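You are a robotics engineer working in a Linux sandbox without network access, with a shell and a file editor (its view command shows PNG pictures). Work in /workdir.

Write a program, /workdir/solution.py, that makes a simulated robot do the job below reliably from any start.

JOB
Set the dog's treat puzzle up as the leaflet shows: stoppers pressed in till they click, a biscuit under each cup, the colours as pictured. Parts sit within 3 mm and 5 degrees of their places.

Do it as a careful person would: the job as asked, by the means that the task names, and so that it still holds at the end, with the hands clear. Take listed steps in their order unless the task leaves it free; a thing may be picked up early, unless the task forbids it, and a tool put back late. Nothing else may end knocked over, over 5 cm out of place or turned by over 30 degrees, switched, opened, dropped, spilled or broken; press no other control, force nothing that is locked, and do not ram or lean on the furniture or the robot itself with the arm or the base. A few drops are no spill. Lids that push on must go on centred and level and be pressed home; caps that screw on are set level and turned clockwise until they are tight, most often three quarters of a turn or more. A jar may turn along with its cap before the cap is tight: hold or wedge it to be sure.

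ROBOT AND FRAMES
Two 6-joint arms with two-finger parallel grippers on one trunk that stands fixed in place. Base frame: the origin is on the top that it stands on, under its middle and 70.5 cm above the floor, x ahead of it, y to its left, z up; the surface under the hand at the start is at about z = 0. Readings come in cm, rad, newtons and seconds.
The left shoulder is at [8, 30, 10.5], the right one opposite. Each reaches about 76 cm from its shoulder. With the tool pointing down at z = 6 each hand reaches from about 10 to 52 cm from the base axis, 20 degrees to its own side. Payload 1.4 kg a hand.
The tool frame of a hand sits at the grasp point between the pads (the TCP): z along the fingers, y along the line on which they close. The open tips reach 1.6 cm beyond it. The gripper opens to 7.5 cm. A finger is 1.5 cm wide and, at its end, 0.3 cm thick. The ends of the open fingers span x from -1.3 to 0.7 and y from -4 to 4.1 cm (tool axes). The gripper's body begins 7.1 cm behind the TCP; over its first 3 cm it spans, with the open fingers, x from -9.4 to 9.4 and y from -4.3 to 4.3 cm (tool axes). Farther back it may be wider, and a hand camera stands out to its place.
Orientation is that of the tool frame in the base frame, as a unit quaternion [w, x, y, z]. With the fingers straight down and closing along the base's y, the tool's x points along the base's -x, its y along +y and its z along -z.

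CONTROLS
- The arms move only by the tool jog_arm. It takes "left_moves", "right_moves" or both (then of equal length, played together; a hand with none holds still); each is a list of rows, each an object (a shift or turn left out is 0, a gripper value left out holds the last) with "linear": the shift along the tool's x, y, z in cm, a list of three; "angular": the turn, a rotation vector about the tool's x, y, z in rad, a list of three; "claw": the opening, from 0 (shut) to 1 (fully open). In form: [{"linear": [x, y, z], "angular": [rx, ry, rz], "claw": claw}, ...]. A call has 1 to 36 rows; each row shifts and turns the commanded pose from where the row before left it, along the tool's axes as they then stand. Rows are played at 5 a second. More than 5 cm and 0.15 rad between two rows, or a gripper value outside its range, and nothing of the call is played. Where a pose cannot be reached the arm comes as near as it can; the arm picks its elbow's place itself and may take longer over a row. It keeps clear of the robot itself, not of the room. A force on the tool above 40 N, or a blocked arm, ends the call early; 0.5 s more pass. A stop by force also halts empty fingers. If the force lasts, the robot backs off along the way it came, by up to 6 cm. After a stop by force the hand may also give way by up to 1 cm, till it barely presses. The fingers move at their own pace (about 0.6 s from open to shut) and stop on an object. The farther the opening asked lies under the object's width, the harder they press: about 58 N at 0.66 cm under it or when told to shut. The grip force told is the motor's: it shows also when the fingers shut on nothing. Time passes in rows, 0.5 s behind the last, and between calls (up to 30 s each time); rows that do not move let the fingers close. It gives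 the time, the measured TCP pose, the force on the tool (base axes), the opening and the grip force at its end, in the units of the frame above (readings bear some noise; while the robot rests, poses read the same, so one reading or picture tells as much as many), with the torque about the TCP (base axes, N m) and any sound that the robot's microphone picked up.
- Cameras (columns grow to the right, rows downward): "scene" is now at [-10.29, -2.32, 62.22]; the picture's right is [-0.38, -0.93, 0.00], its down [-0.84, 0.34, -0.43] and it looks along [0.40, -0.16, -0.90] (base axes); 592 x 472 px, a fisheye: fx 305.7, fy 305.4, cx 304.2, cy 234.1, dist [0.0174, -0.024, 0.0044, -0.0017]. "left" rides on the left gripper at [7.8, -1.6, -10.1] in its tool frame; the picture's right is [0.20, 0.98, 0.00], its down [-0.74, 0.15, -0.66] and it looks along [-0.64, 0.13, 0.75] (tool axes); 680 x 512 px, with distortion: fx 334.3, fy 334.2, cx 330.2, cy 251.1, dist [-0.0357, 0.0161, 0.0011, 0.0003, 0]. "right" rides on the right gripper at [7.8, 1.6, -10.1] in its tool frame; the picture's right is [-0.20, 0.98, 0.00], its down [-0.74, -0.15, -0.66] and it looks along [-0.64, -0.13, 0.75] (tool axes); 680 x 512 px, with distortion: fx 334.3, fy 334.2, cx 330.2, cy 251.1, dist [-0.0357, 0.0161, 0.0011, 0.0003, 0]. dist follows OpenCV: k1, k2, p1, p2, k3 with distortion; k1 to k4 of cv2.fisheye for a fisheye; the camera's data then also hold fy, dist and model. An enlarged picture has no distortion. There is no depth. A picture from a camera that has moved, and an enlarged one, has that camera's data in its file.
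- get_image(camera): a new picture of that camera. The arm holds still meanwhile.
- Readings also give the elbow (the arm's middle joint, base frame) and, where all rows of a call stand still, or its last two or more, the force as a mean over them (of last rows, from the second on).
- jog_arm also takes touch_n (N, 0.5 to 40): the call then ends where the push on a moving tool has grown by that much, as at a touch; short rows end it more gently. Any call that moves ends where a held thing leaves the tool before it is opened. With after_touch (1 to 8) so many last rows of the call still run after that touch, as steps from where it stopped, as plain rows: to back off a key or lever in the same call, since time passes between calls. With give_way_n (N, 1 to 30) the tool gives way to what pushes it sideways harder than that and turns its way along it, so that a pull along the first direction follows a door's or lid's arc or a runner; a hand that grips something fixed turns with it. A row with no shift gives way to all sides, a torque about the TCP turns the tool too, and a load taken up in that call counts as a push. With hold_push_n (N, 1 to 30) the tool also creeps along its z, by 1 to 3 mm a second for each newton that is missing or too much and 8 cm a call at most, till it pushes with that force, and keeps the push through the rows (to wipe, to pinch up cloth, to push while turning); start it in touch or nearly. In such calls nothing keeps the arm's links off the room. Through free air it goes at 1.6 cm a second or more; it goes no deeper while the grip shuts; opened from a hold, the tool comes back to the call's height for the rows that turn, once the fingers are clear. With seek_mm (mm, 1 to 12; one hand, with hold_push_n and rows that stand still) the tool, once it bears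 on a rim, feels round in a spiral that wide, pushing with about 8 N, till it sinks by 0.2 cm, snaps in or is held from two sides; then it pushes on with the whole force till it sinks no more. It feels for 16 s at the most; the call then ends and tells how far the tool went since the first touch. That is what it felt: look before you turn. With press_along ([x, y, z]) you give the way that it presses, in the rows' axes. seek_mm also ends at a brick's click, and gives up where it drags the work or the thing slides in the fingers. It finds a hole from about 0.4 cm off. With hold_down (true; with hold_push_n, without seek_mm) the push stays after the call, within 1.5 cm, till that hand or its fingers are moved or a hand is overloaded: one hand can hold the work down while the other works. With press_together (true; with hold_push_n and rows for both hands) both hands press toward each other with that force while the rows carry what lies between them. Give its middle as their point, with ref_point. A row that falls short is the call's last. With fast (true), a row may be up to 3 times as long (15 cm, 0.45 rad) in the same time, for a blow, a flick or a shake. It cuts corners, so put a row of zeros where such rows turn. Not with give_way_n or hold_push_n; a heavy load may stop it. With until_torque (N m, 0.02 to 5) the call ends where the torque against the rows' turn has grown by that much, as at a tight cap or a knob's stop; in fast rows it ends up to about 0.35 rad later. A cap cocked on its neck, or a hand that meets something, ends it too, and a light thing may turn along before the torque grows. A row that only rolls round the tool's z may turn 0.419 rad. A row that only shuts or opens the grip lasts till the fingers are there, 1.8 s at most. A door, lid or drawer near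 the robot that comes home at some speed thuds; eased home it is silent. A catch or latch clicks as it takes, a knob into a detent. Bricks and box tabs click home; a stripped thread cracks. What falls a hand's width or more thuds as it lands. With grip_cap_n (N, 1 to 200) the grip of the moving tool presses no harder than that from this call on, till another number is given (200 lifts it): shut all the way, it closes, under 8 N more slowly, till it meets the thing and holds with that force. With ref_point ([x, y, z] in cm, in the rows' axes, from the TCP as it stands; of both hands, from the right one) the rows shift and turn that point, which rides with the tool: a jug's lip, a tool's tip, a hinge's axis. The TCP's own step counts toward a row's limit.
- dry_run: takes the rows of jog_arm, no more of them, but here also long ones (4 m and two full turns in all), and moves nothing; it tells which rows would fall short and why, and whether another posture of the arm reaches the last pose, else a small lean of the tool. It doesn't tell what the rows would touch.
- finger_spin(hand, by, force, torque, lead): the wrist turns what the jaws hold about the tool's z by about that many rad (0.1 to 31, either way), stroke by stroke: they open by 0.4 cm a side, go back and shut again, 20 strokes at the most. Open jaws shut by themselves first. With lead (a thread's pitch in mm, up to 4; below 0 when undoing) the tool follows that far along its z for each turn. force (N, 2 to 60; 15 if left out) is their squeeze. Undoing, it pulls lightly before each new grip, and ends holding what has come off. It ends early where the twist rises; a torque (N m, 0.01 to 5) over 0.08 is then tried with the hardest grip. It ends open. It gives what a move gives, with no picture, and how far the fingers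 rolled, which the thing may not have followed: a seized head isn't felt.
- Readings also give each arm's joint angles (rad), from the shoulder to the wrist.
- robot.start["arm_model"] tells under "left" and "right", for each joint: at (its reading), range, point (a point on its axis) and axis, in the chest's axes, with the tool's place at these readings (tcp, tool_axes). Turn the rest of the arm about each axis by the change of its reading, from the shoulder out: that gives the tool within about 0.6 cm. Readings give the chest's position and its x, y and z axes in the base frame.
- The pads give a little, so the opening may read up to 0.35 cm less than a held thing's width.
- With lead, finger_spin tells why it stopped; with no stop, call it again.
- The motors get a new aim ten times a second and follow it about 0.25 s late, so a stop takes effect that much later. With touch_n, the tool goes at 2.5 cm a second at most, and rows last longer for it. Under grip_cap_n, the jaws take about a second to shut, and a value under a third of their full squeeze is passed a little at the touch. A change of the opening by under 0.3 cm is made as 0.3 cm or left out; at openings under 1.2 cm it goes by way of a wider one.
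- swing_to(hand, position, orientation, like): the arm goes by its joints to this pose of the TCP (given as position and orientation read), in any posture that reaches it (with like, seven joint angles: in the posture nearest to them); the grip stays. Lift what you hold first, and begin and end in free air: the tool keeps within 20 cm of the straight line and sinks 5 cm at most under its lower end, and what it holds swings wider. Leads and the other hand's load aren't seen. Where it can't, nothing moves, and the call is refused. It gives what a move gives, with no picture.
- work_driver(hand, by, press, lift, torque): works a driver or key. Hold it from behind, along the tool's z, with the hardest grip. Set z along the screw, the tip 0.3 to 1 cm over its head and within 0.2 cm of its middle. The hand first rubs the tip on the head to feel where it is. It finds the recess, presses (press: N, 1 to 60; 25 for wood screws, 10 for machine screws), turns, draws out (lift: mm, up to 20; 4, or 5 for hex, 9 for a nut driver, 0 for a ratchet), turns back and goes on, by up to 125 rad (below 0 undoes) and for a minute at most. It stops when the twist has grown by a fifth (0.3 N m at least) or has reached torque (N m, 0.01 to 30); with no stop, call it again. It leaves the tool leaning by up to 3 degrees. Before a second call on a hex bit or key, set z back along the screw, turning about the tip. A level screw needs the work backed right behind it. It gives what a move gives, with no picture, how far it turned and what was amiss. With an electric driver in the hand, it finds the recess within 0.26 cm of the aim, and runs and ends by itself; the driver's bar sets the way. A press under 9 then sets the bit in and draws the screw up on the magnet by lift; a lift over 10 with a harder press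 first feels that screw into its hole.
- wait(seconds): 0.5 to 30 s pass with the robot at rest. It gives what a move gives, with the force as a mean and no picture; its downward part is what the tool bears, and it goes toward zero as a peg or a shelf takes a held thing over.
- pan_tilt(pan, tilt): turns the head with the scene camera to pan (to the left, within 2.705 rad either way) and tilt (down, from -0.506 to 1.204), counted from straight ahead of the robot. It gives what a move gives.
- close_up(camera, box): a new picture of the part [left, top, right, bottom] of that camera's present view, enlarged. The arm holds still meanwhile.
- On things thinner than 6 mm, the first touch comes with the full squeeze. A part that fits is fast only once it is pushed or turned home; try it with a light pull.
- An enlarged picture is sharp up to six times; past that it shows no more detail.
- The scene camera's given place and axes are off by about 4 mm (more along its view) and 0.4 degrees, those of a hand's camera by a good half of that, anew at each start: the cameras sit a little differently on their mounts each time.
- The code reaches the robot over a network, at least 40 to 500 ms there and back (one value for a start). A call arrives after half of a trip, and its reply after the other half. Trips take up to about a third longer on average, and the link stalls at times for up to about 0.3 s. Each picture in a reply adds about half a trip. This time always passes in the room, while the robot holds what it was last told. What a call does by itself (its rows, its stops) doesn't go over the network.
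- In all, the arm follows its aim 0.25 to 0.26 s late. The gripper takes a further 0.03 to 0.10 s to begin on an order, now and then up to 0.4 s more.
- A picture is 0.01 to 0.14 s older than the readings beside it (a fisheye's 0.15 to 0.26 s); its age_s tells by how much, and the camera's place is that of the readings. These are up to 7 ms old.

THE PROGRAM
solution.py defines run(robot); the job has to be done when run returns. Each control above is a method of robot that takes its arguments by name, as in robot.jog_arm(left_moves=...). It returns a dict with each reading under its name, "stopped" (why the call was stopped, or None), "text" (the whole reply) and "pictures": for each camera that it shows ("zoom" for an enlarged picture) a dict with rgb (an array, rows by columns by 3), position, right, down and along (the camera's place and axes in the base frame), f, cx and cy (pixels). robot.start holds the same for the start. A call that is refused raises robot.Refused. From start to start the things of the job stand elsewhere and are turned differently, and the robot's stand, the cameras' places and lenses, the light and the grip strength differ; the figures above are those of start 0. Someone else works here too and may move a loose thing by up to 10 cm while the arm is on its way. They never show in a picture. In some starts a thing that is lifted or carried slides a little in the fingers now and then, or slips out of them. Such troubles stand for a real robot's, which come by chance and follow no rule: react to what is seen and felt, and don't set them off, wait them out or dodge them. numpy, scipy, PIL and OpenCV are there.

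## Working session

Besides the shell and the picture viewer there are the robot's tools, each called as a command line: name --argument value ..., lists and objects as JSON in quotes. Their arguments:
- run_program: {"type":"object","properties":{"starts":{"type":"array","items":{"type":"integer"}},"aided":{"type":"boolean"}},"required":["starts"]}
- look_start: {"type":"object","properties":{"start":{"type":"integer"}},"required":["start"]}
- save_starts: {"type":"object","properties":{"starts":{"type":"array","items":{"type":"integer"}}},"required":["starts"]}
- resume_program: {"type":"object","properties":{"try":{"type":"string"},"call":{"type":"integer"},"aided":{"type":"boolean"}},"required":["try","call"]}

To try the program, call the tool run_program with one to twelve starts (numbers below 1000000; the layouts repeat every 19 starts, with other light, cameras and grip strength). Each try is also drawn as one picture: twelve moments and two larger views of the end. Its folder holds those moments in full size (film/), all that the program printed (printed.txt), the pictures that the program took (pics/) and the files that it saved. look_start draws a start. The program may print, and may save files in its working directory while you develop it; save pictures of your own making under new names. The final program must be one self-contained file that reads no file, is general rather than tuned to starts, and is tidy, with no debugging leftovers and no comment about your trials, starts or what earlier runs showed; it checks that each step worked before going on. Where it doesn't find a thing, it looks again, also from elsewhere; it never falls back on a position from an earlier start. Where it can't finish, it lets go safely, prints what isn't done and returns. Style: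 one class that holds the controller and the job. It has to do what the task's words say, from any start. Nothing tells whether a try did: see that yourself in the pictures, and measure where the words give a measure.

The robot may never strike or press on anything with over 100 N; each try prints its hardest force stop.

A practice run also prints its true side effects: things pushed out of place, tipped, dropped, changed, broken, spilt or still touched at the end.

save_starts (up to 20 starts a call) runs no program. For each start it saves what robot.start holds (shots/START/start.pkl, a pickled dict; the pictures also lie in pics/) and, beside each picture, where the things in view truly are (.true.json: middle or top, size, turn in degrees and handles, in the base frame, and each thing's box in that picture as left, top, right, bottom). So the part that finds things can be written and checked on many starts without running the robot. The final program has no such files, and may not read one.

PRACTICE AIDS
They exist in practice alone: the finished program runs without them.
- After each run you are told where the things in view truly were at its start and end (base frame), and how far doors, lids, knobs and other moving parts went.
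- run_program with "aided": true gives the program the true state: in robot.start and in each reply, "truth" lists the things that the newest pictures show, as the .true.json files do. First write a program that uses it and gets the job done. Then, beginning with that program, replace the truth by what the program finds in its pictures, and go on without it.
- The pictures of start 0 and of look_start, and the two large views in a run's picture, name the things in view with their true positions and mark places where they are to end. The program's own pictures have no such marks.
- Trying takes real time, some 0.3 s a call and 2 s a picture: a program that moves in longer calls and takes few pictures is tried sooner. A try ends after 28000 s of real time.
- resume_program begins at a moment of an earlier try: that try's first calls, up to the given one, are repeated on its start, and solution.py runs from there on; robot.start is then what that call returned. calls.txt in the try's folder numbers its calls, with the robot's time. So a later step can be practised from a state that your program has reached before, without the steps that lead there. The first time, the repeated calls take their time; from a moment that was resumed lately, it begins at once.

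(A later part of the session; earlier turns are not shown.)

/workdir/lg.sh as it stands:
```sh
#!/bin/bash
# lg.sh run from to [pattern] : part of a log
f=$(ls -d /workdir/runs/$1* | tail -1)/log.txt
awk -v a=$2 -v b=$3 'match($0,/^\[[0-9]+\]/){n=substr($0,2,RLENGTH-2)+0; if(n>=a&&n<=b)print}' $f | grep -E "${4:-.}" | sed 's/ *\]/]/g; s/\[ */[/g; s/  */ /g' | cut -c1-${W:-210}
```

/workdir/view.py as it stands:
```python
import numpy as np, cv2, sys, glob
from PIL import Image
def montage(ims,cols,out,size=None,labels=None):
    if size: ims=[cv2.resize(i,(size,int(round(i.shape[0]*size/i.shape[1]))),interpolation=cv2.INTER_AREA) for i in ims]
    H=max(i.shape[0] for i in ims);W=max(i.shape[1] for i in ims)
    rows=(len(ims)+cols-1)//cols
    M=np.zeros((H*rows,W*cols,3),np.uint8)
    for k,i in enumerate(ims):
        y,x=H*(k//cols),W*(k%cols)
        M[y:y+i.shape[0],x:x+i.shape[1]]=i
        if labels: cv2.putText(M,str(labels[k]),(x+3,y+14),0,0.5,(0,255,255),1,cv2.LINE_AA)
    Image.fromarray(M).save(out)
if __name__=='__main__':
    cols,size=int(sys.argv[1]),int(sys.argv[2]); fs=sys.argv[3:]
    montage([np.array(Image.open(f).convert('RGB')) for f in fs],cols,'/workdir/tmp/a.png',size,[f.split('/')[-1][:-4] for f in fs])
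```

run_program --starts '[3,4,5]'

```text
start 3: the program ran to its end; ended at 706 s after 348 calls; force stops 0; side effects: tp biscuit1 broken; picture: runs/022_start3/film.png
truly, at the start (base frame, cm): puzzle board middle [30.3, -8.6, 1.2], turned -89.0 degrees; puzzle upright middle [36.9, -32.7, 7.6], turned -90.0 degrees; puzzle upright middle [36.9, -40.2, 7.6], turned -90.0 degrees; puzzle upright middle [36.9, -47.7, 7.6], turned -90.0 degrees; treat bottle middle [26.9, -34.0, 4.7], turned -90.0 degrees; treat bottle middle [26.9, -46.4, 4.7], turned -90.0 degrees; dog biscuit middle [24.7, 35.0, 1.3], turned -93.0 degrees; hiding cup middle [35.7, 25.5, 3.3], turned -93.0 degrees; dog biscuit middle [24.4, 28.8, 1.3], turned -93.0 degrees; hiding cup middle [35.3, 17.2, 3.3], turned -93.0 degrees; dog biscuit middle [24.1, 22.6, 1.3], turned -93.0 degrees; hiding cup middle [36.1, 33.8, 3.3], turned -93.0 degrees; bottle stopper middle [22.0, 15.1, 1.4], turned -93.0 degrees; bottle stopper middle [29.1, 12.3, 1.4], turned -93.0 degrees; upright tray middle [31.7, -40.2, 1.0], turned -90.0 degrees; treat tray middle [29.6, 23.3, 0.6], turned -93.0 degrees
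truly, at the end (base frame, cm): puzzle board middle [30.3, -8.6, 1.2], turned -89.0 degrees; puzzle upright middle [35.2, -0.3, 8.0], turned -89.0 degrees; puzzle upright middle [35.3, -8.6, 8.0], turned -89.0 degrees; puzzle upright middle [35.4, -16.9, 8.0], turned -89.0 degrees; treat bottle middle [35.3, -4.4, 10.8], turned 91.0 degrees; treat bottle middle [35.4, -12.6, 10.8], turned 91.0 degrees; dog biscuit middle [25.3, -8.6, 2.4], turned 147.0 degrees; hiding cup middle [35.7, 25.5, 3.3], turned -93.0 degrees; dog biscuit middle [730.0, 1000.0, -6069.6], turned -93.0 degrees; hiding cup middle [35.3, 17.2, 3.3], turned -93.0 degrees; dog biscuit middle [25.3, -17.0, 2.4], turned -168.0 degrees; hiding cup middle [36.1, 33.8, 3.3], turned -93.0 degrees; bottle stopper middle [35.4, -12.6, 15.3], turned -91.0 degrees; bottle stopper middle [35.3, -4.4, 15.3], turned -137.0 degrees; treat tray middle [29.6, 23.3, 0.6], turned -93.0 degrees; coffee mill middle [29.0, -72.0, 8.3], turned -90.0 degrees
truly, parts that move: coffee mill drawer slides from 0 (shut) to 75 (open) mm: 0 at the start, 0 to 0 on the way, 0 at the end
Setback: the upright is not where it was
Setback: the fingers missed the biscuit
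Setback: no biscuit is to be seen
Setback: no biscuit is to be seen
Setback: no biscuit is to be seen
 ~~~~~~~~~~~~~~^^^^^^^^^^^^
  File "solution.py", line 1242, in fit_in
    raise RuntimeError(f"the {kind.name} could not be put in its place")
RuntimeError: the biscuit could not be put in its place

calls 348 real 850 s, cpu 122 s

start 4: the program ran to its end; ended at 345 s after 101 calls; force stops 0; side effects: none; picture: runs/022_start4/film.png
truly, at the start (base frame, cm): puzzle board middle [30.2, -5.7, 1.2], turned -92.0 degrees; puzzle upright middle [36.5, -28.7, 7.6], turned -93.0 degrees; puzzle upright middle [36.1, -36.2, 7.6], turned -93.0 degrees; puzzle upright middle [35.7, -43.7, 7.6], turned -93.0 degrees; treat bottle middle [26.4, -29.4, 4.7], turned -93.0 degrees; dog biscuit middle [25.8, 40.7, 1.3], turned -93.0 degrees; hiding cup middle [36.8, 31.2, 3.3], turned -93.0 degrees; dog biscuit middle [25.5, 34.5, 1.3], turned -93.0 degrees; hiding cup middle [36.5, 22.9, 3.3], turned -93.0 degrees; dog biscuit middle [25.2, 28.3, 1.3], turned -93.0 degrees; hiding cup middle [37.2, 39.5, 3.3], turned -93.0 degrees; bottle stopper middle [23.2, 20.8, 1.4], turned -93.0 degrees; bottle stopper middle [30.2, 17.9, 1.4], turned -93.0 degrees; treat tray middle [30.7, 28.9, 0.6], turned -93.0 degrees; upright tray middle [30.9, -35.9, 1.0], turned -93.0 degrees; treat puzzle leaflet middle [54.0, 23.0, 13.3], turned -90.0 degrees
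truly, at the end (base frame, cm): puzzle board middle [30.2, -5.7, 1.2], turned -92.0 degrees; puzzle upright middle [36.5, -28.7, 7.6], turned -93.0 degrees; puzzle upright middle [36.1, -36.2, 7.6], turned -93.0 degrees; puzzle upright middle [35.7, -43.7, 7.6], turned -93.0 degrees; treat bottle middle [26.4, -29.4, 4.7], turned -93.0 degrees; treat bottle middle [25.7, -41.9, 4.7], turned -93.0 degrees; dog biscuit middle [25.8, 40.7, 1.3], turned -93.0 degrees; hiding cup middle [36.8, 31.2, 3.3], turned -93.0 degrees; dog biscuit middle [25.5, 34.5, 1.3], turned -93.0 degrees; hiding cup middle [36.5, 22.9, 3.3], turned -93.0 degrees; dog biscuit middle [25.2, 28.3, 1.3], turned -93.0 degrees; hiding cup middle [37.2, 39.5, 3.3], turned -93.0 degrees; bottle stopper middle [23.2, 20.8, 1.4], turned -93.0 degrees; bottle stopper middle [30.2, 17.9, 1.4], turned -93.0 degrees; upright tray middle [30.9, -35.9, 1.0], turned -93.0 degrees; coffee pad middle [40.0, -57.5, 1.8], turned 0.0 degrees
truly, parts that move: coffee mill crank turns from 0 (shut) to 360 (open) degrees: 0 at the start, 0 to 0 on the way, 0 at the end; coffee mill drawer slides from 0 (shut) to 75 (open) mm: 0 at the start, 0 to 0 on the way, 0 at the end
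Setback: the upright has moved
Setback: the upright has moved
Setback: the upright has moved
 ~~~~~~~~~~~~~~^^^^^^^^^^^^
  File "solution.py", line 1242, in fit_in
    raise RuntimeError(f"the {kind.name} could not be put in its place")
RuntimeError: the upright could not be put in its place

calls 101 real 385 s, cpu 98 s

start 5: the program ran to its end; ended at 659 s after 354 calls; force stops 0; side effects: none; picture: runs/022_start5/film.png
truly, at the start (base frame, cm): puzzle board middle [30.8, -10.2, 1.2], turned -92.0 degrees; puzzle upright middle [36.0, -34.5, 7.6], turned -88.0 degrees; puzzle upright middle [36.2, -42.0, 7.6], turned -88.0 degrees; puzzle upright middle [36.4, -49.5, 7.6], turned -88.0 degrees; treat bottle middle [26.0, -36.0, 4.7], turned -88.0 degrees; treat bottle middle [26.4, -48.5, 4.7], turned -88.0 degrees; dog biscuit middle [22.5, 36.6, 1.3], turned -83.0 degrees; hiding cup middle [35.0, 29.0, 3.3], turned -83.0 degrees; dog biscuit middle [23.2, 30.5, 1.3], turned -83.0 degrees; hiding cup middle [35.9, 20.7, 3.3], turned -83.0 degrees; dog biscuit middle [23.9, 24.3, 1.3], turned -83.0 degrees; hiding cup middle [34.0, 37.2, 3.3], turned -83.0 degrees; bottle stopper middle [23.1, 16.5, 1.4], turned -83.0 degrees; bottle stopper middle [30.5, 14.9, 1.4], turned -83.0 degrees; treat tray middle [29.3, 25.8, 0.6], turned -83.0 degrees; treat puzzle leaflet middle [54.0, 18.0, 13.3], turned -90.0 degrees
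truly, at the end (base frame, cm): puzzle board middle [30.8, -10.2, 1.2], turned -92.0 degrees; puzzle upright middle [36.1, -2.1, 8.0], turned -92.0 degrees; puzzle upright middle [35.8, -10.4, 8.0], turned -91.0 degrees; puzzle upright middle [35.5, -18.7, 8.0], turned -91.0 degrees; treat bottle middle [36.0, -6.2, 10.8], turned 88.0 degrees; treat bottle middle [35.7, -14.6, 10.8], turned 88.0 degrees; hiding cup middle [26.0, -1.8, 4.7], turned -160.0 degrees; hiding cup middle [25.8, -10.0, 4.7], turned -145.0 degrees; hiding cup middle [25.7, -18.4, 4.7], turned -160.0 degrees; bottle stopper middle [35.6, -14.6, 15.3], turned -85.0 degrees; bottle stopper middle [36.0, -6.2, 15.3], turned -85.0 degrees; coffee mill middle [29.0, -72.0, 8.3], turned -90.0 degrees; coffee mill drawer middle [26.8, -72.0, 3.2], slid to 0.0 (shut 0.0, open 7.5); coffee mill crank middle [29.0, -78.7, 19.8], turned to 0.0 degrees (shut 0.0, open 360.0); upright tray middle [31.0, -42.1, 1.0], turned -88.0 degrees; coffee pad middle [40.0, -62.5, 1.8], turned 0.0 degrees
truly, parts that move: coffee mill drawer slides from 0 (shut) to 75 (open) mm: 0 at the start, 0 to 0 on the way, 0 at the end; coffee mill crank turns from 0 (shut) to 360 (open) degrees: 0 at the start, 0 to 0 on the way, 0 at the end
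Setback: the upright is not where it was
calls 354 real 832 s, cpu 125 s
```

```bash
cd /workdir && ./lg.sh 022_start3 0 400 'cap_n|PRINT|calibrated|STEP|CONFIRM|KEY'; ./lg.sh 022_start3 320 336
```

```text
[21] calibrated left [-0.2 0.48 -0.05 1.29 -0.32 0.38] [0.36 -0.26 -0.05] [0.07 -0.02 0.14]
[30] calibrated right [0.13 -0.14 -0.33 -0.63 0.91 -1.25] [-0.52 -0.08 -0.15] [-0.1 -0.22 -0.06]
[36] STEP upright [5. 8.3 0.9]
[45] jog right 3 {'grip_cap_n': 55} t 124.1 P [37.02, -32.67, 10.18] F [-0.4, -0.9, 1.0] gap 1.51 56.0
[57] CONFIRM upright [-0.5 0.02 -0.02 -0.23 -0.66 -0.83]
[57] STEP upright [5. 0. 0.9]
[59] PRINT Setback: the upright is not where it was
[79] jog right 3 {'grip_cap_n': 55} t 202.3 P [36.84, -39.94, 10.29] F [0.3, 0.6, 0.3] gap 1.51 55.9
[94] CONFIRM upright [-0.02 -0.03 0.01 0.01 -0.08 0.09]
[94] STEP upright [5. -8.3 0.9]
[102] jog right 3 {'grip_cap_n': 55} t 236.5 P [36.85, -47.49, 10.31] F [0.2, -0.6, 1.5] gap 1.51 56.4
[115] jog right 5 {'touch_n': 6} t 251.7 P [35.5, -17.03, 12.16] F [-0.1, 0.2, 0.4] gap 1.51 56.5 stopped in row 4 (right hand): the force on the tool changed by as much as was asked; the commanded KEY:stopped 
[124] CONFIRM upright [0.08 -0. -0.33 -0.04 -1.27 -0.1]
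[124] STEP bottle [5. 4.15 13.15]
[131] jog right 3 {'grip_cap_n': 25} t 275.0 P [26.9, -33.56, 8.19] F [-0.4, -0.1, -0.2] gap 4.12 21.1
[144] CONFIRM bottle [0.03 -0.03 0.09 1.07 0.44 -0.11]
[144] STEP bottle [5. -4.15 13.15]
[154] jog right 3 {'grip_cap_n': 25} t 318.2 P [26.88, -45.71, 8.13] F [0.5, -0.6, -1.0] gap 4.12 20.7
[170] CONFIRM bottle [-0.04 -0.09 0.1 1.4 -1.01 -0.49]
[170] STEP stopper [5. 4.15 14.34]
[180] jog left 3 {'grip_cap_n': 50} t 369.6 P [28.63, 12.31, 2.81] F [-0.5, -0.4, 1.3] gap 4.18 49.7
[193] jog left 4 {} t 390.1 P [35.3, -4.08, 16.58] F [-0.9, 0.6, 14.0] gap 4.18 49.1 heard: snap KEY:heard
[197] CONFIRM stopper [0. -0.07 0.06 0.1 0.72 0.]
[197] STEP stopper [5. -4.15 14.34]
[210] jog right 3 {'grip_cap_n': 50} t 425.8 P [22.0, 14.29, 2.51] F [0.2, -0.8, 0.9] gap 4.18 48.6
[222] jog right 4 {} t 444.9 P [35.07, -13.62, 15.84] F [0.1, 0.6, 14.2] gap 4.18 48.2 heard: snap KEY:heard
[226] CONFIRM stopper [0.03 0.09 -0.05 -1. 0.24 -0.01]
[226] STEP biscuit [-5. -8.3 1.52]
[236] jog left 3 {'grip_cap_n': 5} t 476.2 P [23.63, 22.55, 2.58] F [-0.4, 1.0, 0.4] gap 2.86 6.4
[249] CONFIRM biscuit [-0.1 -0.08 -0.02 0.23 0.46 -0.]
[249] STEP biscuit [-5. 0. 1.52]
[257] jog left 3 {'grip_cap_n': 5} t 512.9 P [23.95, 28.65, 2.49] F [0.9, -0.2, -0.2] gap 1.85 0.5 heard: crash stopped in row 3 (left hand): the held thing left the tool; the commanded pose is now the measured
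[257] PRINT Setback: the fingers missed the biscuit
[288] jog left 3 {'grip_cap_n': 5} t 579.4 P [24.2, 35.17, 2.63] F [0.8, 0.9, 0.2] gap 2.83 7.9
[302] CONFIRM biscuit [0.01 -0.03 -0.05 0.28 0.43 -0.]
[302] STEP biscuit [-5. 8.3 1.52]
[302] PRINT Setback: no biscuit is to be seen
[325] PRINT Setback: no biscuit is to be seen
[348] PRINT Setback: no biscuit is to be seen
[348] PRINT ~~~~~~~~~~~~~~^^^^^^^^^^^^
[348] PRINT calls 348 real 850 s, cpu 122 s
[320] fit biscuit share 0.00 sight 0.00 col 0.00 at [36.52 -8.67 0.4] yaw 0.0 tilt 0.0 d [0. 0. 0. 0. 0. 0.]
[320] fit biscuit share 0.00 sight 0.00 col 0.00 at [42.76 -3.21 0.4] yaw 0.0 tilt 0.0 d [0. 0. 0. 0. 0. 0.]
[320] fit biscuit share 0.00 sight 0.00 col 0.00 at [35.74 -0.87 0.4] yaw 0.0 tilt 0.0 d [0. 0. 0. 0. 0. 0.]
[320] fit biscuit share 0.19 sight 1.00 col 0.80 at [31.64 -24.25 0.4] yaw 0.0 tilt 0.1 d [-0.2 0.02 -0. 0.06 0. 0.]
[321] jog right 24 {} t 643.8 P [14.29, -51.15, 21.93] F [-0.5, 1.3, -0.7] gap 7.48 0.0
[322] jog left 30 {} t 650.4 P [21.77, 26.15, 23.99] F [0.4, 0.1, -1.1] gap 7.5 0.1
[323] fit biscuit share 0.00 sight 0.00 col 0.00 at [26.38 -0.09 0.4] yaw 0.0 tilt 0.0 d [0. 0. 0. 0. 0. 0.]
[323] fit biscuit share 0.00 sight 0.00 col 0.00 at [35.74 -9.06 0.4] yaw 0.0 tilt 0.0 d [0. 0. 0. 0. 0. 0.]
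[323] fit biscuit share 0.30 sight 1.00 col 0.79 at [41.71 18.21 0.33] yaw 0.0 tilt 0.0 d [0.51 0.36 -0.07 0.01 0.01 -0.]
[323] fit biscuit share 0.30 sight 0.84 col 0.72 at [41.53 12.44 0.42] yaw 0.0 tilt 0.0 d [0.33 0.05 0.02 -0.01 -0.01 0.]
[323] fit biscuit share 0.26 sight 0.64 col 0.87 at [41.16 32.39 0.41] yaw 0.0 tilt 0.0 d [-0.04 0.5 0.01 -0.01 -0.02 -0.]
[324] jog left 13 {} t 654.1 P [24.8, 12.57, 20.09] F [-0.8, -0.4, -0.7] gap 7.5 0.1
[325] fit biscuit share 0.00 sight 0.00 col 0.00 at [25.6 -18.81 0.4] yaw 0.0 tilt 0.0 d [0. 0. 0. 0. 0. 0.]
[325] fit biscuit share 0.00 sight 0.00 col 0.00 at [25.99 -10.23 0.4] yaw 0.0 tilt 0.0 d [0. 0. 0. 0. 0. 0.]
[325] fit biscuit share 0.00 sight 0.00 col 0.00 at [26.77 -0.48 0.4] yaw 0.0 tilt 0.0 d [0. 0. 0. 0. 0. 0.]
[325] fit biscuit share 0.30 sight 0.94 col 0.83 at [38.63 -57.06 0.33] yaw 0.0 tilt 0.0 d [0.16 -0.03 -0.07 0.04 0. 0.]
[325] fit biscuit share 0.24 sight 1.00 col 0.80 at [42. 13.58 0.53] yaw -0.0 tilt 0.0 d [0.41 -0.37 0.13 0. -0.03 0.]
[325] PRINT Setback: no biscuit is to be seen
[326] jog left 3 {} t 655.8 P [24.8, 12.56, 20.09] F [-0.5, 1.6, 0.0] gap 7.5 0.0
[327] jog left 2 {} t 656.8 P [24.95, 12.46, 22.21] F [-1.0, 0.1, -1.4] gap 7.5 0.0
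[328] jog left 36 {} t 664.6 P [13.91, 52.23, 22.65] F [0.6, -0.3, -0.8] gap 7.5 0.0
[329] jog left 2 {} t 665.6 P [13.91, 52.23, 22.64] F [0.7, -0.1, 0.6] gap 7.5 0.0
[331] fit board share 0.61 sight 0.67 col 0.95 at [30.43 -8.98 0.] yaw 0.5 tilt 0.0 d [-0.37 -0.18 0. 0.02 -0. 0.51]
[333] fit biscuit share 0.24 sight 1.00 col 0.86 at [28.68 39.49 0.38] yaw 0.0 tilt 0.0 d [-0.04 -0.2 -0.02 0.04 0.03 -0.]
[333] fit biscuit share 0.21 sight 1.00 col 0.93 at [42.02 12.2 0.42] yaw -0.0 tilt 0.0 d [0.04 -0.19 0.02 0. -0. 0.]
[333] fit biscuit share 0.21 sight 1.00 col 0.79 at [17.61 36.78 0.38] yaw -0.0 tilt 0.0 d [-0.19 -0.18 -0.02 0.01 -0. -0.]
[333] fit biscuit share 0.22 sight 1.00 col 0.93 at [42.13 14.86 0.38] yaw 0.0 tilt 0.0 d [0.15 0.13 -0.02 0. 0.03 0.]
[333] fit biscuit share 0.25 sight 1.00 col 0.89 at [25.46 29. 0.37] yaw 0.0 tilt 0.0 d [-0.14 -0.16 -0.03 0.03 0.04 -0.]
[333] fit red cup share 0.58 sight 1.00 col 0.91 at [36.01 25.33 0.46] yaw 0.0 tilt 0.3 d [-0.12 0.07 0.06 0.28 0.15 0.]
[333] fit red cup share 0.09 sight 1.00 col 0.98 at [34.61 23.55 0.36] yaw 0.0 tilt 0.0 d [0.04 -0.15 -0.04 0.03 0.03 -0.]
[333] fit red cup share 0.14 sight 1.00 col 0.84 at [38.58 25.88 0.43] yaw 0.0 tilt 0.0 d [0.11 0.23 0.03 0.03 0.02 0.]
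[333] fit red cup share 0.10 sight 1.00 col 0.98 at [32.58 25.01 0.4] yaw 0.0 tilt 0.0 d [-0.04 0.14 0. -0.04 -0.01 0.]
[333] fit red cup share 0.08 sight 1.00 col 0.97 at [36.02 23.39 0.4] yaw 0.0 tilt 0.1 d [-0.89 0.08 0. 0.04 0.07 0.]
[333] fit yellow cup share 0.68 sight 1.00 col 0.93 at [35.61 17.03 0.48] yaw -0.0 tilt 0.2 d [-0.13 -0.04 0.08 0.18 -0.13 -0.]
[333] fit yellow cup share 0.11 sight 1.00 col 0.97 at [33.41 16.83 0.39] yaw 0.0 tilt 0.1 d [0.01 -0.63 -0.01 -0.06 -0.08 -0.]
[333] fit yellow cup share 0.14 sight 1.00 col 0.39 at [38.51 16.75 0.5] yaw -0.0 tilt 0.1 d [0.43 -0.32 0.1 -0.01 0.06 -0.]
[333] fit yellow cup share 0.16 sight 1.00 col 0.98 at [34.59 15.99 0.4] yaw 0.0 tilt 0.2 d [0.41 0.48 0. 0.17 0.05 0.]
[333] fit blue cup share 0.59 sight 1.00 col 0.94 at [36.26 33.51 0.66] yaw 0.0 tilt 0.3 d [-0.26 -0.33 0.26 0.11 0.23 0.]
[333] fit blue cup share 0.18 sight 1.00 col 0.98 at [35.24 33.24 0.44] yaw 0.0 tilt 0.2 d [0.67 0.18 0.04 -0.18 -0.11 -0.]
[333] fit blue cup share 0.16 sight 1.00 col 0.90 at [37.69 34.86 0.32] yaw 0.0 tilt 0.1 d [-0.39 -0.54 -0.08 -0.09 -0.08 -0.]
[333] fit blue cup share 0.11 sight 1.00 col 0.96 at [32.88 32.74 0.43] yaw 0.0 tilt 0.0 d [0.26 0.46 0.03 0.03 0.02 -0.]
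[335] fit biscuit share 0.28 sight 1.00 col 0.93 at [27. -57.59 0.41] yaw 0.0 tilt 0.1 d [-0.16 0.22 0.01 0.01 -0.05 0.]
[335] fit biscuit share 0.20 sight 1.00 col 0.94 at [15.35 -33.73 0.4] yaw -0.0 tilt 0.0 d [-0.11 0.29 0. 0.01 -0.02 0.]
[335] fit biscuit share 0.17 sight 1.00 col 0.81 at [18.47 -35.76 0.43] yaw -0.0 tilt 0.0 d [0.28 -0.57 0.03 0. -0.01 -0.]
[335] fit biscuit share 0.20 sight 1.00 col 0.96 at [30.2 -56.53 0.4] yaw 0.0 tilt 0.0 d [-0.08 0.11 -0. -0.01 -0. -0.]
[335] fit biscuit share 0.18 sight 1.00 col 0.96 at [27.79 -23.47 0.44] yaw 0.0 tilt 0.0 d [0.24 0.02 0.04 0. -0.01 0.]
```

```bash
cd /workdir && ./lg.sh 022_start4 14 50 | grep -v 'share 0.[012]'
```

```text
[14] fit upright share 0.72 sight 0.57 col 0.82 at [37.19 -29.26 0.39] yaw -1.9 tilt 0.2 d [-0.11 0.08 -0.01 -0.15 -0.14 -1.89]
[14] fit upright share 0.49 sight 0.57 col 0.44 at [39.16 -30.47 0.4] yaw -61.4 tilt 0.1 d [-0.09 0.04 0. 0.08 0.02 -1.35]
[14] fit upright share 0.35 sight 0.59 col 0.98 at [35.91 -28.62 0.43] yaw -59.8 tilt 0.0 d [0.56 -0.45 0.03 0.02 -0.02 0.19]
[14] fit bottle share 0.65 sight 0.32 col 0.00 at [27.02 -29.96 6.99] yaw -10.4 tilt 0.2 d [0.25 -0.23 -0.07 -0.18 -0.13 -0.43]
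[14] fit bottle share 0.31 sight 0.39 col 0.00 at [48.73 5.09 7.02] yaw -21.3 tilt 0.1 d [0.9 -0.28 -0.04 0.05 -0.07 -1.28]
[14] fit bottle share 0.44 sight 0.47 col 0.00 at [40.66 -31.7 6.97] yaw 67.8 tilt 0.1 d [-0.54 -0.02 -0.09 0.05 -0.05 7.83]
[15] jog left 36 {} t 57.7 P [31.0, -5.26, 21.18] F [-1.2, 2.0, -1.7] gap 7.49 0.0
[16] jog left 9 {} t 60.3 P [28.98, -7.16, 13.45] F [1.7, -1.7, 1.7] gap 7.49 0.1
[17] fit fingers share 0.50 sight 0.62 col 0.00 at [29.22 -7.11 13.54] yaw 121.6 tilt 164.6 d [0.21 -0.01 0.12 0.03 0.11 0.01]
[17] fit board share 0.72 sight 0.72 col 0.95 at [30.1 -6.98 0.44] yaw -3.3 tilt 2.8 d [-0.52 -0.9 0.44 -2.79 -0.03 -1.76]
[18] jog left 16 {} t 65.7 P [20.34, 6.66, 17.62] F [0.2, -0.6, 1.0] gap 7.49 0.1
[19] fit board share 0.69 sight 0.87 col 0.95 at [30.64 -6.05 -0.03] yaw -1.5 tilt 0.4 d [0.02 0.03 -0.03 0.36 -0.07 0.11]
[20] jog left 13 {} t 69.7 P [29.6, -0.16, 11.88] F [0.1, -0.4, -0.2] gap 7.49 0.0
[21] fit board share 0.68 sight 0.64 col 0.98 at [30.46 -5.92 -0.15] yaw -1.7 tilt 0.3 d [-0.16 0.15 -0.15 0.24 0.23 -0.12]
[21] calibrated left [-0.06 0.23 0.1 1.87 1.7 1.32] [0.6 -0.68 -0.15] [-0.14 -0.21 -0.05]
[22] jog left 36 {} t 78.5 P [17.69, 52.19, 22.84] F [0.6, 0.6, 1.5] gap 7.49 0.2
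[23] jog left 8 {} t 80.8 P [13.95, 52.87, 22.66] F [0.4, 0.4, -0.2] gap 7.49 0.0
[24] jog right 36 {} t 89.0 P [28.56, -4.69, 21.13] F [0.9, 1.0, 0.9] gap 7.49 0.1
[25] jog right 6 {} t 91.1 P [28.54, -4.49, 14.07] F [1.0, 1.3, 1.0] gap 7.49 0.1
[26] fit fingers share 0.47 sight 0.62 col 0.00 at [28.17 -4.69 13.9] yaw -131.8 tilt 164.2 d [-0.38 -0.15 -0.12 -0.01 0.17 0.]
[26] fit board share 0.71 sight 0.68 col 0.92 at [29.79 -5.22 -0.12] yaw -0.7 tilt 2.1 d [-0.83 0.86 -0.12 1.33 1.63 0.85]
[27] jog right 16 {} t 96.5 P [19.64, -15.46, 16.98] F [-0.5, 0.4, -0.3] gap 7.49 0.1
[28] fit board share 0.69 sight 0.67 col 0.91 at [30.4 -6.26 -0.15] yaw -1.9 tilt 0.7 d [-0.22 -0.18 -0.15 -0.66 0.24 -0.35]
[29] jog right 12 {} t 100.3 P [29.06, -11.72, 11.35] F [-1.0, -0.9, 0.4] gap 7.49 0.0
[30] fit board share 0.74 sight 0.60 col 0.94 at [30.54 -6.22 -0.07] yaw -1.7 tilt 0.1 d [-0.08 -0.14 -0.07 0.06 0.09 -0.09]
[30] calibrated right [0.91 -0.22 -0.48 0.5 2.42 1.02] [0.4 -0.34 -0.25] [-0.09 0.29 0.25]
[31] jog right 36 {} t 109.1 P [14.12, -51.24, 21.93] F [0.9, 0.1, 0.2] gap 7.49 0.0
[32] jog right 3 {} t 110.5 P [13.98, -51.28, 21.94] F [0.8, -0.5, -0.1] gap 7.49 0.0
[34] fit board share 0.68 sight 1.00 col 0.92 at [30.63 -6.07 -0.] yaw -1.6 tilt 0.0 d [-0.17 0.13 -0. -0. -0.01 -1.56]
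[35] jog right 16 {} t 118.4 P [24.31, -40.29, 19.99] F [0.5, 0.2, 0.9] gap 7.49 0.1
[36] fit bottle share 0.68 sight 0.96 col 0.94 at [26.15 -42.28 7.2] yaw -2.7 tilt 1.1 d [0.16 -0.07 0.14 -1.04 -0.21 -2.72]
[36] fit bottle share 0.49 sight 0.28 col 0.00 at [45.05 -26.88 7.12] yaw -90.0 tilt 0.5 d [-0.05 -0.27 0.06 -0.44 -0.12 -0.]
[36] fit bottle share 0.31 sight 0.37 col 0.00 at [47.55 -26.04 7.33] yaw 42.4 tilt 0.3 d [-0.28 -0.21 0.27 -0.3 -0.08 2.37]
[37] jog right 10 {} t 124.5 P [23.38, -50.39, 19.72] F [-0.2, -0.2, 0.2] gap 7.49 0.0
[39] jog right 19 {} t 130.0 P [22.41, -29.49, 23.83] F [0.9, 0.3, 0.1] gap 7.49 0.1
[41] jog right 25 {} t 136.7 P [13.7, -51.23, 21.97] F [0.2, 0.7, 0.3] gap 7.49 0.1
[42] jog left 29 {} t 143.3 P [21.93, 26.08, 24.14] F [-0.4, 0.8, 0.3] gap 7.49 0.0
[43] fit biscuit share 0.63 sight 0.52 col 0.00 at [25.39 34.32 0.36] yaw 0.0 tilt 0.1 d [-0.21 0.09 -0.04 0.03 0.07 0.]
[43] fit biscuit share 0.55 sight 0.48 col 0.00 at [25.19 28.13 0.26] yaw -0.0 tilt 0.1 d [-0.02 0.14 -0.14 0.09 -0.01 -0.]
[43] fit biscuit share 0.68 sight 0.89 col 0.86 at [25.67 40.55 0.35] yaw 0.0 tilt 0.1 d [0.07 0.08 -0.05 0.05 0.06 0.]
[43] STEP upright [5. 8.3 0.9]
[43] PLAN upright [37.19 -29.26 0.39] right yaw -2 lean 22 0.2s
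[44] jog left 29 {} t 150.9 P [13.93, 52.78, 22.57] F [0.4, 0.1, 0.0] gap 7.49 0.1
[45] jog right 26 {} t 156.9 P [32.7, -28.72, 19.12] F [0.6, -0.6, -0.4] gap 3.59 0.0
[46] fit upright share 0.69 sight 0.60 col 0.92 at [36.75 -29.12 0.58] yaw -3.0 tilt 0.5 d [-0.44 0.13 0.19 -0.29 0.47 -1.09]
[47] jog right 1 {} t 158.5 P [32.58, -28.12, 19.08] F [-0.3, -0.6, -0.9] gap 3.59 0.1
[48] jog right 5 {'touch_n': 12} t 162.1 P [35.17, -28.36, 12.65] F [0.4, 0.9, 0.5] gap 3.59 0.1
[49] fit upright share 0.70 sight 0.59 col 0.00 at [37.23 -29.27 0.46] yaw -2.6 tilt 0.6 d [0.48 -0.15 -0.12 0. -0.76 0.34]
[49] fit upright share 0.62 sight 0.44 col 0.00 at [37.15 -29.57 0.45] yaw -20.0 tilt 0.4 d [-0.47 0.24 0.05 -0.45 0.01 0.]
[49] fit upright share 0.49 sight 0.99 col 0.97 at [35.59 -29.1 0.76] yaw -12.1 tilt 0.4 d [-0.08 -0.06 0.36 -0.27 0.23 -2.07]
[49] fit upright share 0.62 sight 0.43 col 0.02 at [40.18 -30.17 0.16] yaw -28.5 tilt 0.4 d [0.22 0.04 -0.24 -0.33 0.22 1.55]
[49] fit upright share 0.32 sight 0.18 col 0.24 at [42.24 -30.9 0.21] yaw -32.8 tilt 0.1 d [-0.84 0.09 -0.19 -0.06 -0.03 7.23]
[49] PRINT Setback: the upright has moved
[50] jog right 3 {} t 165.5 P [35.15, -28.37, 12.57] F [0.8, -0.7, 0.5] gap 4.6 0.0
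```

```bash
cd /workdir && ./lg.sh 022_start4 0 14 | grep -v 'share 0.[012]'; ./lg.sh 022_start3 249 258; ./lg.sh 022_start3 57 60; python3 show.py 022_start3 3 640 252 255 59 2>&1 | tail -1; cp tmp/a.png tmp/b.png;  python3 show.py 022_start4 3 640 12 14 43 46 49 36
```

```text
[1] jog left 7 {} t 2.1 P [39.63, 29.6, 21.48] F [0.4, -0.1, -0.1] gap 7.49 0.1
[2] jog right 7 {} t 4.2 P [39.61, -29.67, 21.46] F [-0.2, 1.0, -0.4] gap 7.49 0.0
[3] jog left 25 {} t 10.0 P [13.87, 51.68, 22.08] F [1.0, -0.5, -0.1] gap 7.49 0.0
[4] jog right 25 {} t 15.8 P [13.85, -51.62, 22.08] F [0.3, 0.2, 0.2] gap 7.49 0.0
[6] fit board share 0.67 sight 1.00 col 0.92 at [30.62 -6.07 0.68] yaw -1.6 tilt 0.6 d [-0.18 0.13 0.68 -0.45 -0.4 -1.57]
[8] fit leaflet share 0.79 sight 1.00 col 0.83 at [44.93 22.72 0.53] yaw 0.6 tilt 0.5 d [-1.07 -0.28 0.53 0.08 0.52 0.62]
[8] fit leaflet share 0.57 sight 1.00 col 0.84 at [44.96 21.99 0.5] yaw 0.4 tilt 0.6 d [-0.04 1.99 0.5 -0.09 0.57 0.39]
[8] fit leaflet share 0.46 sight 1.00 col 0.83 at [44.93 26.15 0.5] yaw 0.3 tilt 0.2 d [-1.07 -0.85 0.5 -0.2 0.13 0.26]
[8] fit leaflet share 0.47 sight 1.00 col 0.84 at [44.99 17.08 0.53] yaw 0.4 tilt 0.1 d [-1.01 1.08 0.53 -0.12 -0.07 0.37]
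[10] fit stopper share 0.74 sight 1.00 col 0.87 at [23.88 20.7 0.3] yaw -0.0 tilt 0.1 d [0.23 0.12 -0.1 -0.02 0.09 0.]
[10] fit stopper share 0.74 sight 1.00 col 0.88 at [31.04 17.93 0.27] yaw -0.0 tilt 0.1 d [-0.02 0.08 -0.13 -0.01 0.08 0.]
[10] fit biscuit share 0.62 sight 1.00 col 0.95 at [25.84 28.23 0.34] yaw 0.0 tilt 0.0 d [-0.15 -0.15 -0.06 -0.01 -0.02 0.]
[10] fit biscuit share 0.62 sight 1.00 col 0.97 at [26.04 34.43 0.37] yaw -0.0 tilt 0.0 d [0.05 -0.19 -0.03 -0.04 0. 0.]
[10] fit red cup share 0.58 sight 1.00 col 0.88 at [37.29 31.11 0.56] yaw -0.0 tilt 0.1 d [-0.4 -0.39 0.16 -0.06 0.13 0.]
[10] fit yellow cup share 0.65 sight 1.00 col 0.85 at [37.02 22.83 0.59] yaw -0.0 tilt 0.3 d [-0.28 -0.09 0.19 0.02 -0.29 -0.]
[10] fit blue cup share 0.56 sight 1.00 col 0.91 at [37.56 39.38 0.59] yaw 0.0 tilt 0.1 d [-0.52 -0.31 0.19 0.05 0.08 0.]
[12] fit upright share 0.65 sight 1.00 col 0.96 at [36.65 -29.3 0.42] yaw -2.8 tilt 0.1 d [-0.26 0.04 0.02 -0.06 0.02 -2.81]
[12] fit upright share 0.57 sight 1.00 col 0.94 at [36.33 -36.84 0.4] yaw -2.8 tilt 0.1 d [0.2 -0.09 0. -0.1 -0.03 -2.78]
[12] fit upright share 0.41 sight 1.00 col 0.97 at [34.77 -28.5 0.4] yaw -46.7 tilt 0.1 d [-0.19 0.06 0. -0.1 0.06 3.25]
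[12] fit upright share 0.39 sight 1.00 col 0.84 at [37.4 -37.53 0.52] yaw -0.9 tilt 0.7 d [-0.68 0.39 0.12 0.34 0.58 -0.92]
[12] fit upright share 0.37 sight 1.00 col 0.91 at [34.51 -35.77 0.54] yaw -60.5 tilt 0.2 d [0.33 -0.19 0.14 -0.02 0.18 -0.51]
[12] fit upright share 0.33 sight 1.00 col 0.90 at [40.2 -31.02 0.36] yaw 1.6 tilt 0.1 d [-0.61 0.27 -0.04 -0.05 -0.06 1.59]
[12] fit bottle share 0.77 sight 1.00 col 0.90 at [26.25 -29.91 7.38] yaw -2.9 tilt 0.8 d [-0.13 0.21 0.32 -0.5 -0.61 -2.9]
[14] fit upright share 0.72 sight 0.57 col 0.82 at [37.19 -29.26 0.39] yaw -1.9 tilt 0.2 d [-0.11 0.08 -0.01 -0.15 -0.14 -1.89]
[14] fit upright share 0.49 sight 0.57 col 0.44 at [39.16 -30.47 0.4] yaw -61.4 tilt 0.1 d [-0.09 0.04 0. 0.08 0.02 -1.35]
[14] fit upright share 0.35 sight 0.59 col 0.98 at [35.91 -28.62 0.43] yaw -59.8 tilt 0.0 d [0.56 -0.45 0.03 0.02 -0.02 0.19]
[14] fit bottle share 0.65 sight 0.32 col 0.00 at [27.02 -29.96 6.99] yaw -10.4 tilt 0.2 d [0.25 -0.23 -0.07 -0.18 -0.13 -0.43]
[14] fit bottle share 0.31 sight 0.39 col 0.00 at [48.73 5.09 7.02] yaw -21.3 tilt 0.1 d [0.9 -0.28 -0.04 0.05 -0.07 -1.28]
[14] fit bottle share 0.44 sight 0.47 col 0.00 at [40.66 -31.7 6.97] yaw 67.8 tilt 0.1 d [-0.54 -0.02 -0.09 0.05 -0.05 7.83]
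[249] fit board share 0.59 sight 0.30 col 0.84 at [30.43 -9.1 0.17] yaw 0.7 tilt 0.4 d [0.23 0.12 0.03 -0.07 0.03 0.33]
[249] fit biscuit share 0.49 sight 0.51 col 0.80 at [25.43 -17.52 1.72] yaw 0.7 tilt 0.5 d [-0.1 -0.08 -0.02 0.23 0.46 -0.]
[249] CONFIRM biscuit [-0.1 -0.08 -0.02 0.23 0.46 -0.]
[249] STEP biscuit [-5. 0. 1.52]
[249] PLAN biscuit [24.73 28.75 0.36] left yaw 30 lean 22 0.7s
[250] jog left 36 {} t 504.2 P [22.84, 27.74, 14.79] F [-0.5, 0.2, 0.9] gap 4.85 0.1
[251] jog left 4 {} t 505.6 P [22.91, 27.72, 7.3] F [-0.7, -1.3, 0.9] gap 4.85 0.1
[252] fit biscuit share 0.67 sight 1.00 col 0.95 at [24.33 28.78 0.24] yaw 0.0 tilt 0.4 d [-0.39 0.03 -0.12 0.26 0.29 -0.]
[253] jog left 1 {} t 506.7 P [22.59, 27.84, 6.82] F [0.3, 0.5, -0.4] gap 4.85 0.2
[254] jog left 2 {'touch_n': 12} t 508.3 P [23.47, 28.32, 4.39] F [-0.2, -0.7, 0.7] gap 4.85 0.0
[255] fit biscuit share 0.69 sight 1.00 col 0.90 at [24.32 28.76 0.22] yaw 0.0 tilt 0.6 d [-0.02 -0.02 -0.02 0.16 0.15 -0.]
[256] jog left 2 {'touch_n': 10} t 509.9 P [23.99, 28.72, 2.65] F [0.6, -0.4, 0.9] gap 4.85 0.1
[257] jog left 3 {'grip_cap_n': 5} t 512.9 P [23.95, 28.65, 2.49] F [0.9, -0.2, -0.2] gap 1.85 0.5 heard: crash stopped in row 3 (left hand): the held thing left the tool; the commanded pose is now the measured
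[257] PRINT Setback: the fingers missed the biscuit
[258] jog left 3 {} t 514.2 P [23.95, 28.65, 2.49] F [0.1, 0.5, 0.0] gap 2.83 0.1
[57] fit board share 0.74 sight 0.37 col 0.97 at [30.43 -9.08 0.08] yaw 0.5 tilt 0.1 d [-0.1 -0.04 -0. -0.04 0.01 0.18]
[57] fit upright share 0.48 sight 0.76 col 0.91 at [34.86 -0.72 0.99] yaw -0.3 tilt 0.7 d [-0.5 0.02 -0.02 -0.23 -0.66 -0.83]
[57] CONFIRM upright [-0.5 0.02 -0.02 -0.23 -0.66 -0.83]
[57] STEP upright [5. 0. 0.9]
[57] PLAN upright [37.4 -33.49 0.13] right yaw 0 lean 22 0.1s
[58] jog right 21 {} t 147.1 P [33.43, -32.88, 19.16] F [1.1, 0.2, 0.5] gap 3.61 0.0
[59] fit upright share 0.12 sight 1.00 col 0.50 at [37.37 -33.14 0.12] yaw -0.8 tilt 1.3 d [-0.03 0.34 -0. -1.03 -0.24 -0.96]
[59] fit upright share 0.82 sight 0.22 col 0.00 at [37.11 -40.85 0.22] yaw 0.1 tilt 0.3 d [0.01 -0.04 -0.18 -0.25 0. 0.08]
[59] fit upright share 0.56 sight 0.49 col 0.38 at [38.47 -42. 0.47] yaw -72.7 tilt 0.4 d [-0.58 0.36 0.07 -0.3 0.3 7.25]
[59] fit upright share 0.26 sight 0.66 col 0.93 at [35.3 -40.1 0.42] yaw -55.7 tilt 0.4 d [0.54 -0.46 0.02 -0.3 0.25 4.3]
[59] fit upright share 0.35 sight 0.55 col 0.31 at [41.53 -43.64 0.24] yaw 85.6 tilt 0.3 d [0.54 -0.1 -0.16 -0.2 0.17 5.61]
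[59] fit upright share 0.31 sight 1.00 col 0.81 at [34.6 -46.06 0.62] yaw -80.3 tilt 0.3 d [0.24 -0.57 0.22 -0.28 0.09 -0.27]
[59] PRINT Setback: the upright is not where it was
[60] jog right 3 {} t 150.2 P [33.39, -32.98, 19.13] F [0.6, 0.0, 0.5] gap 4.62 0.1
```

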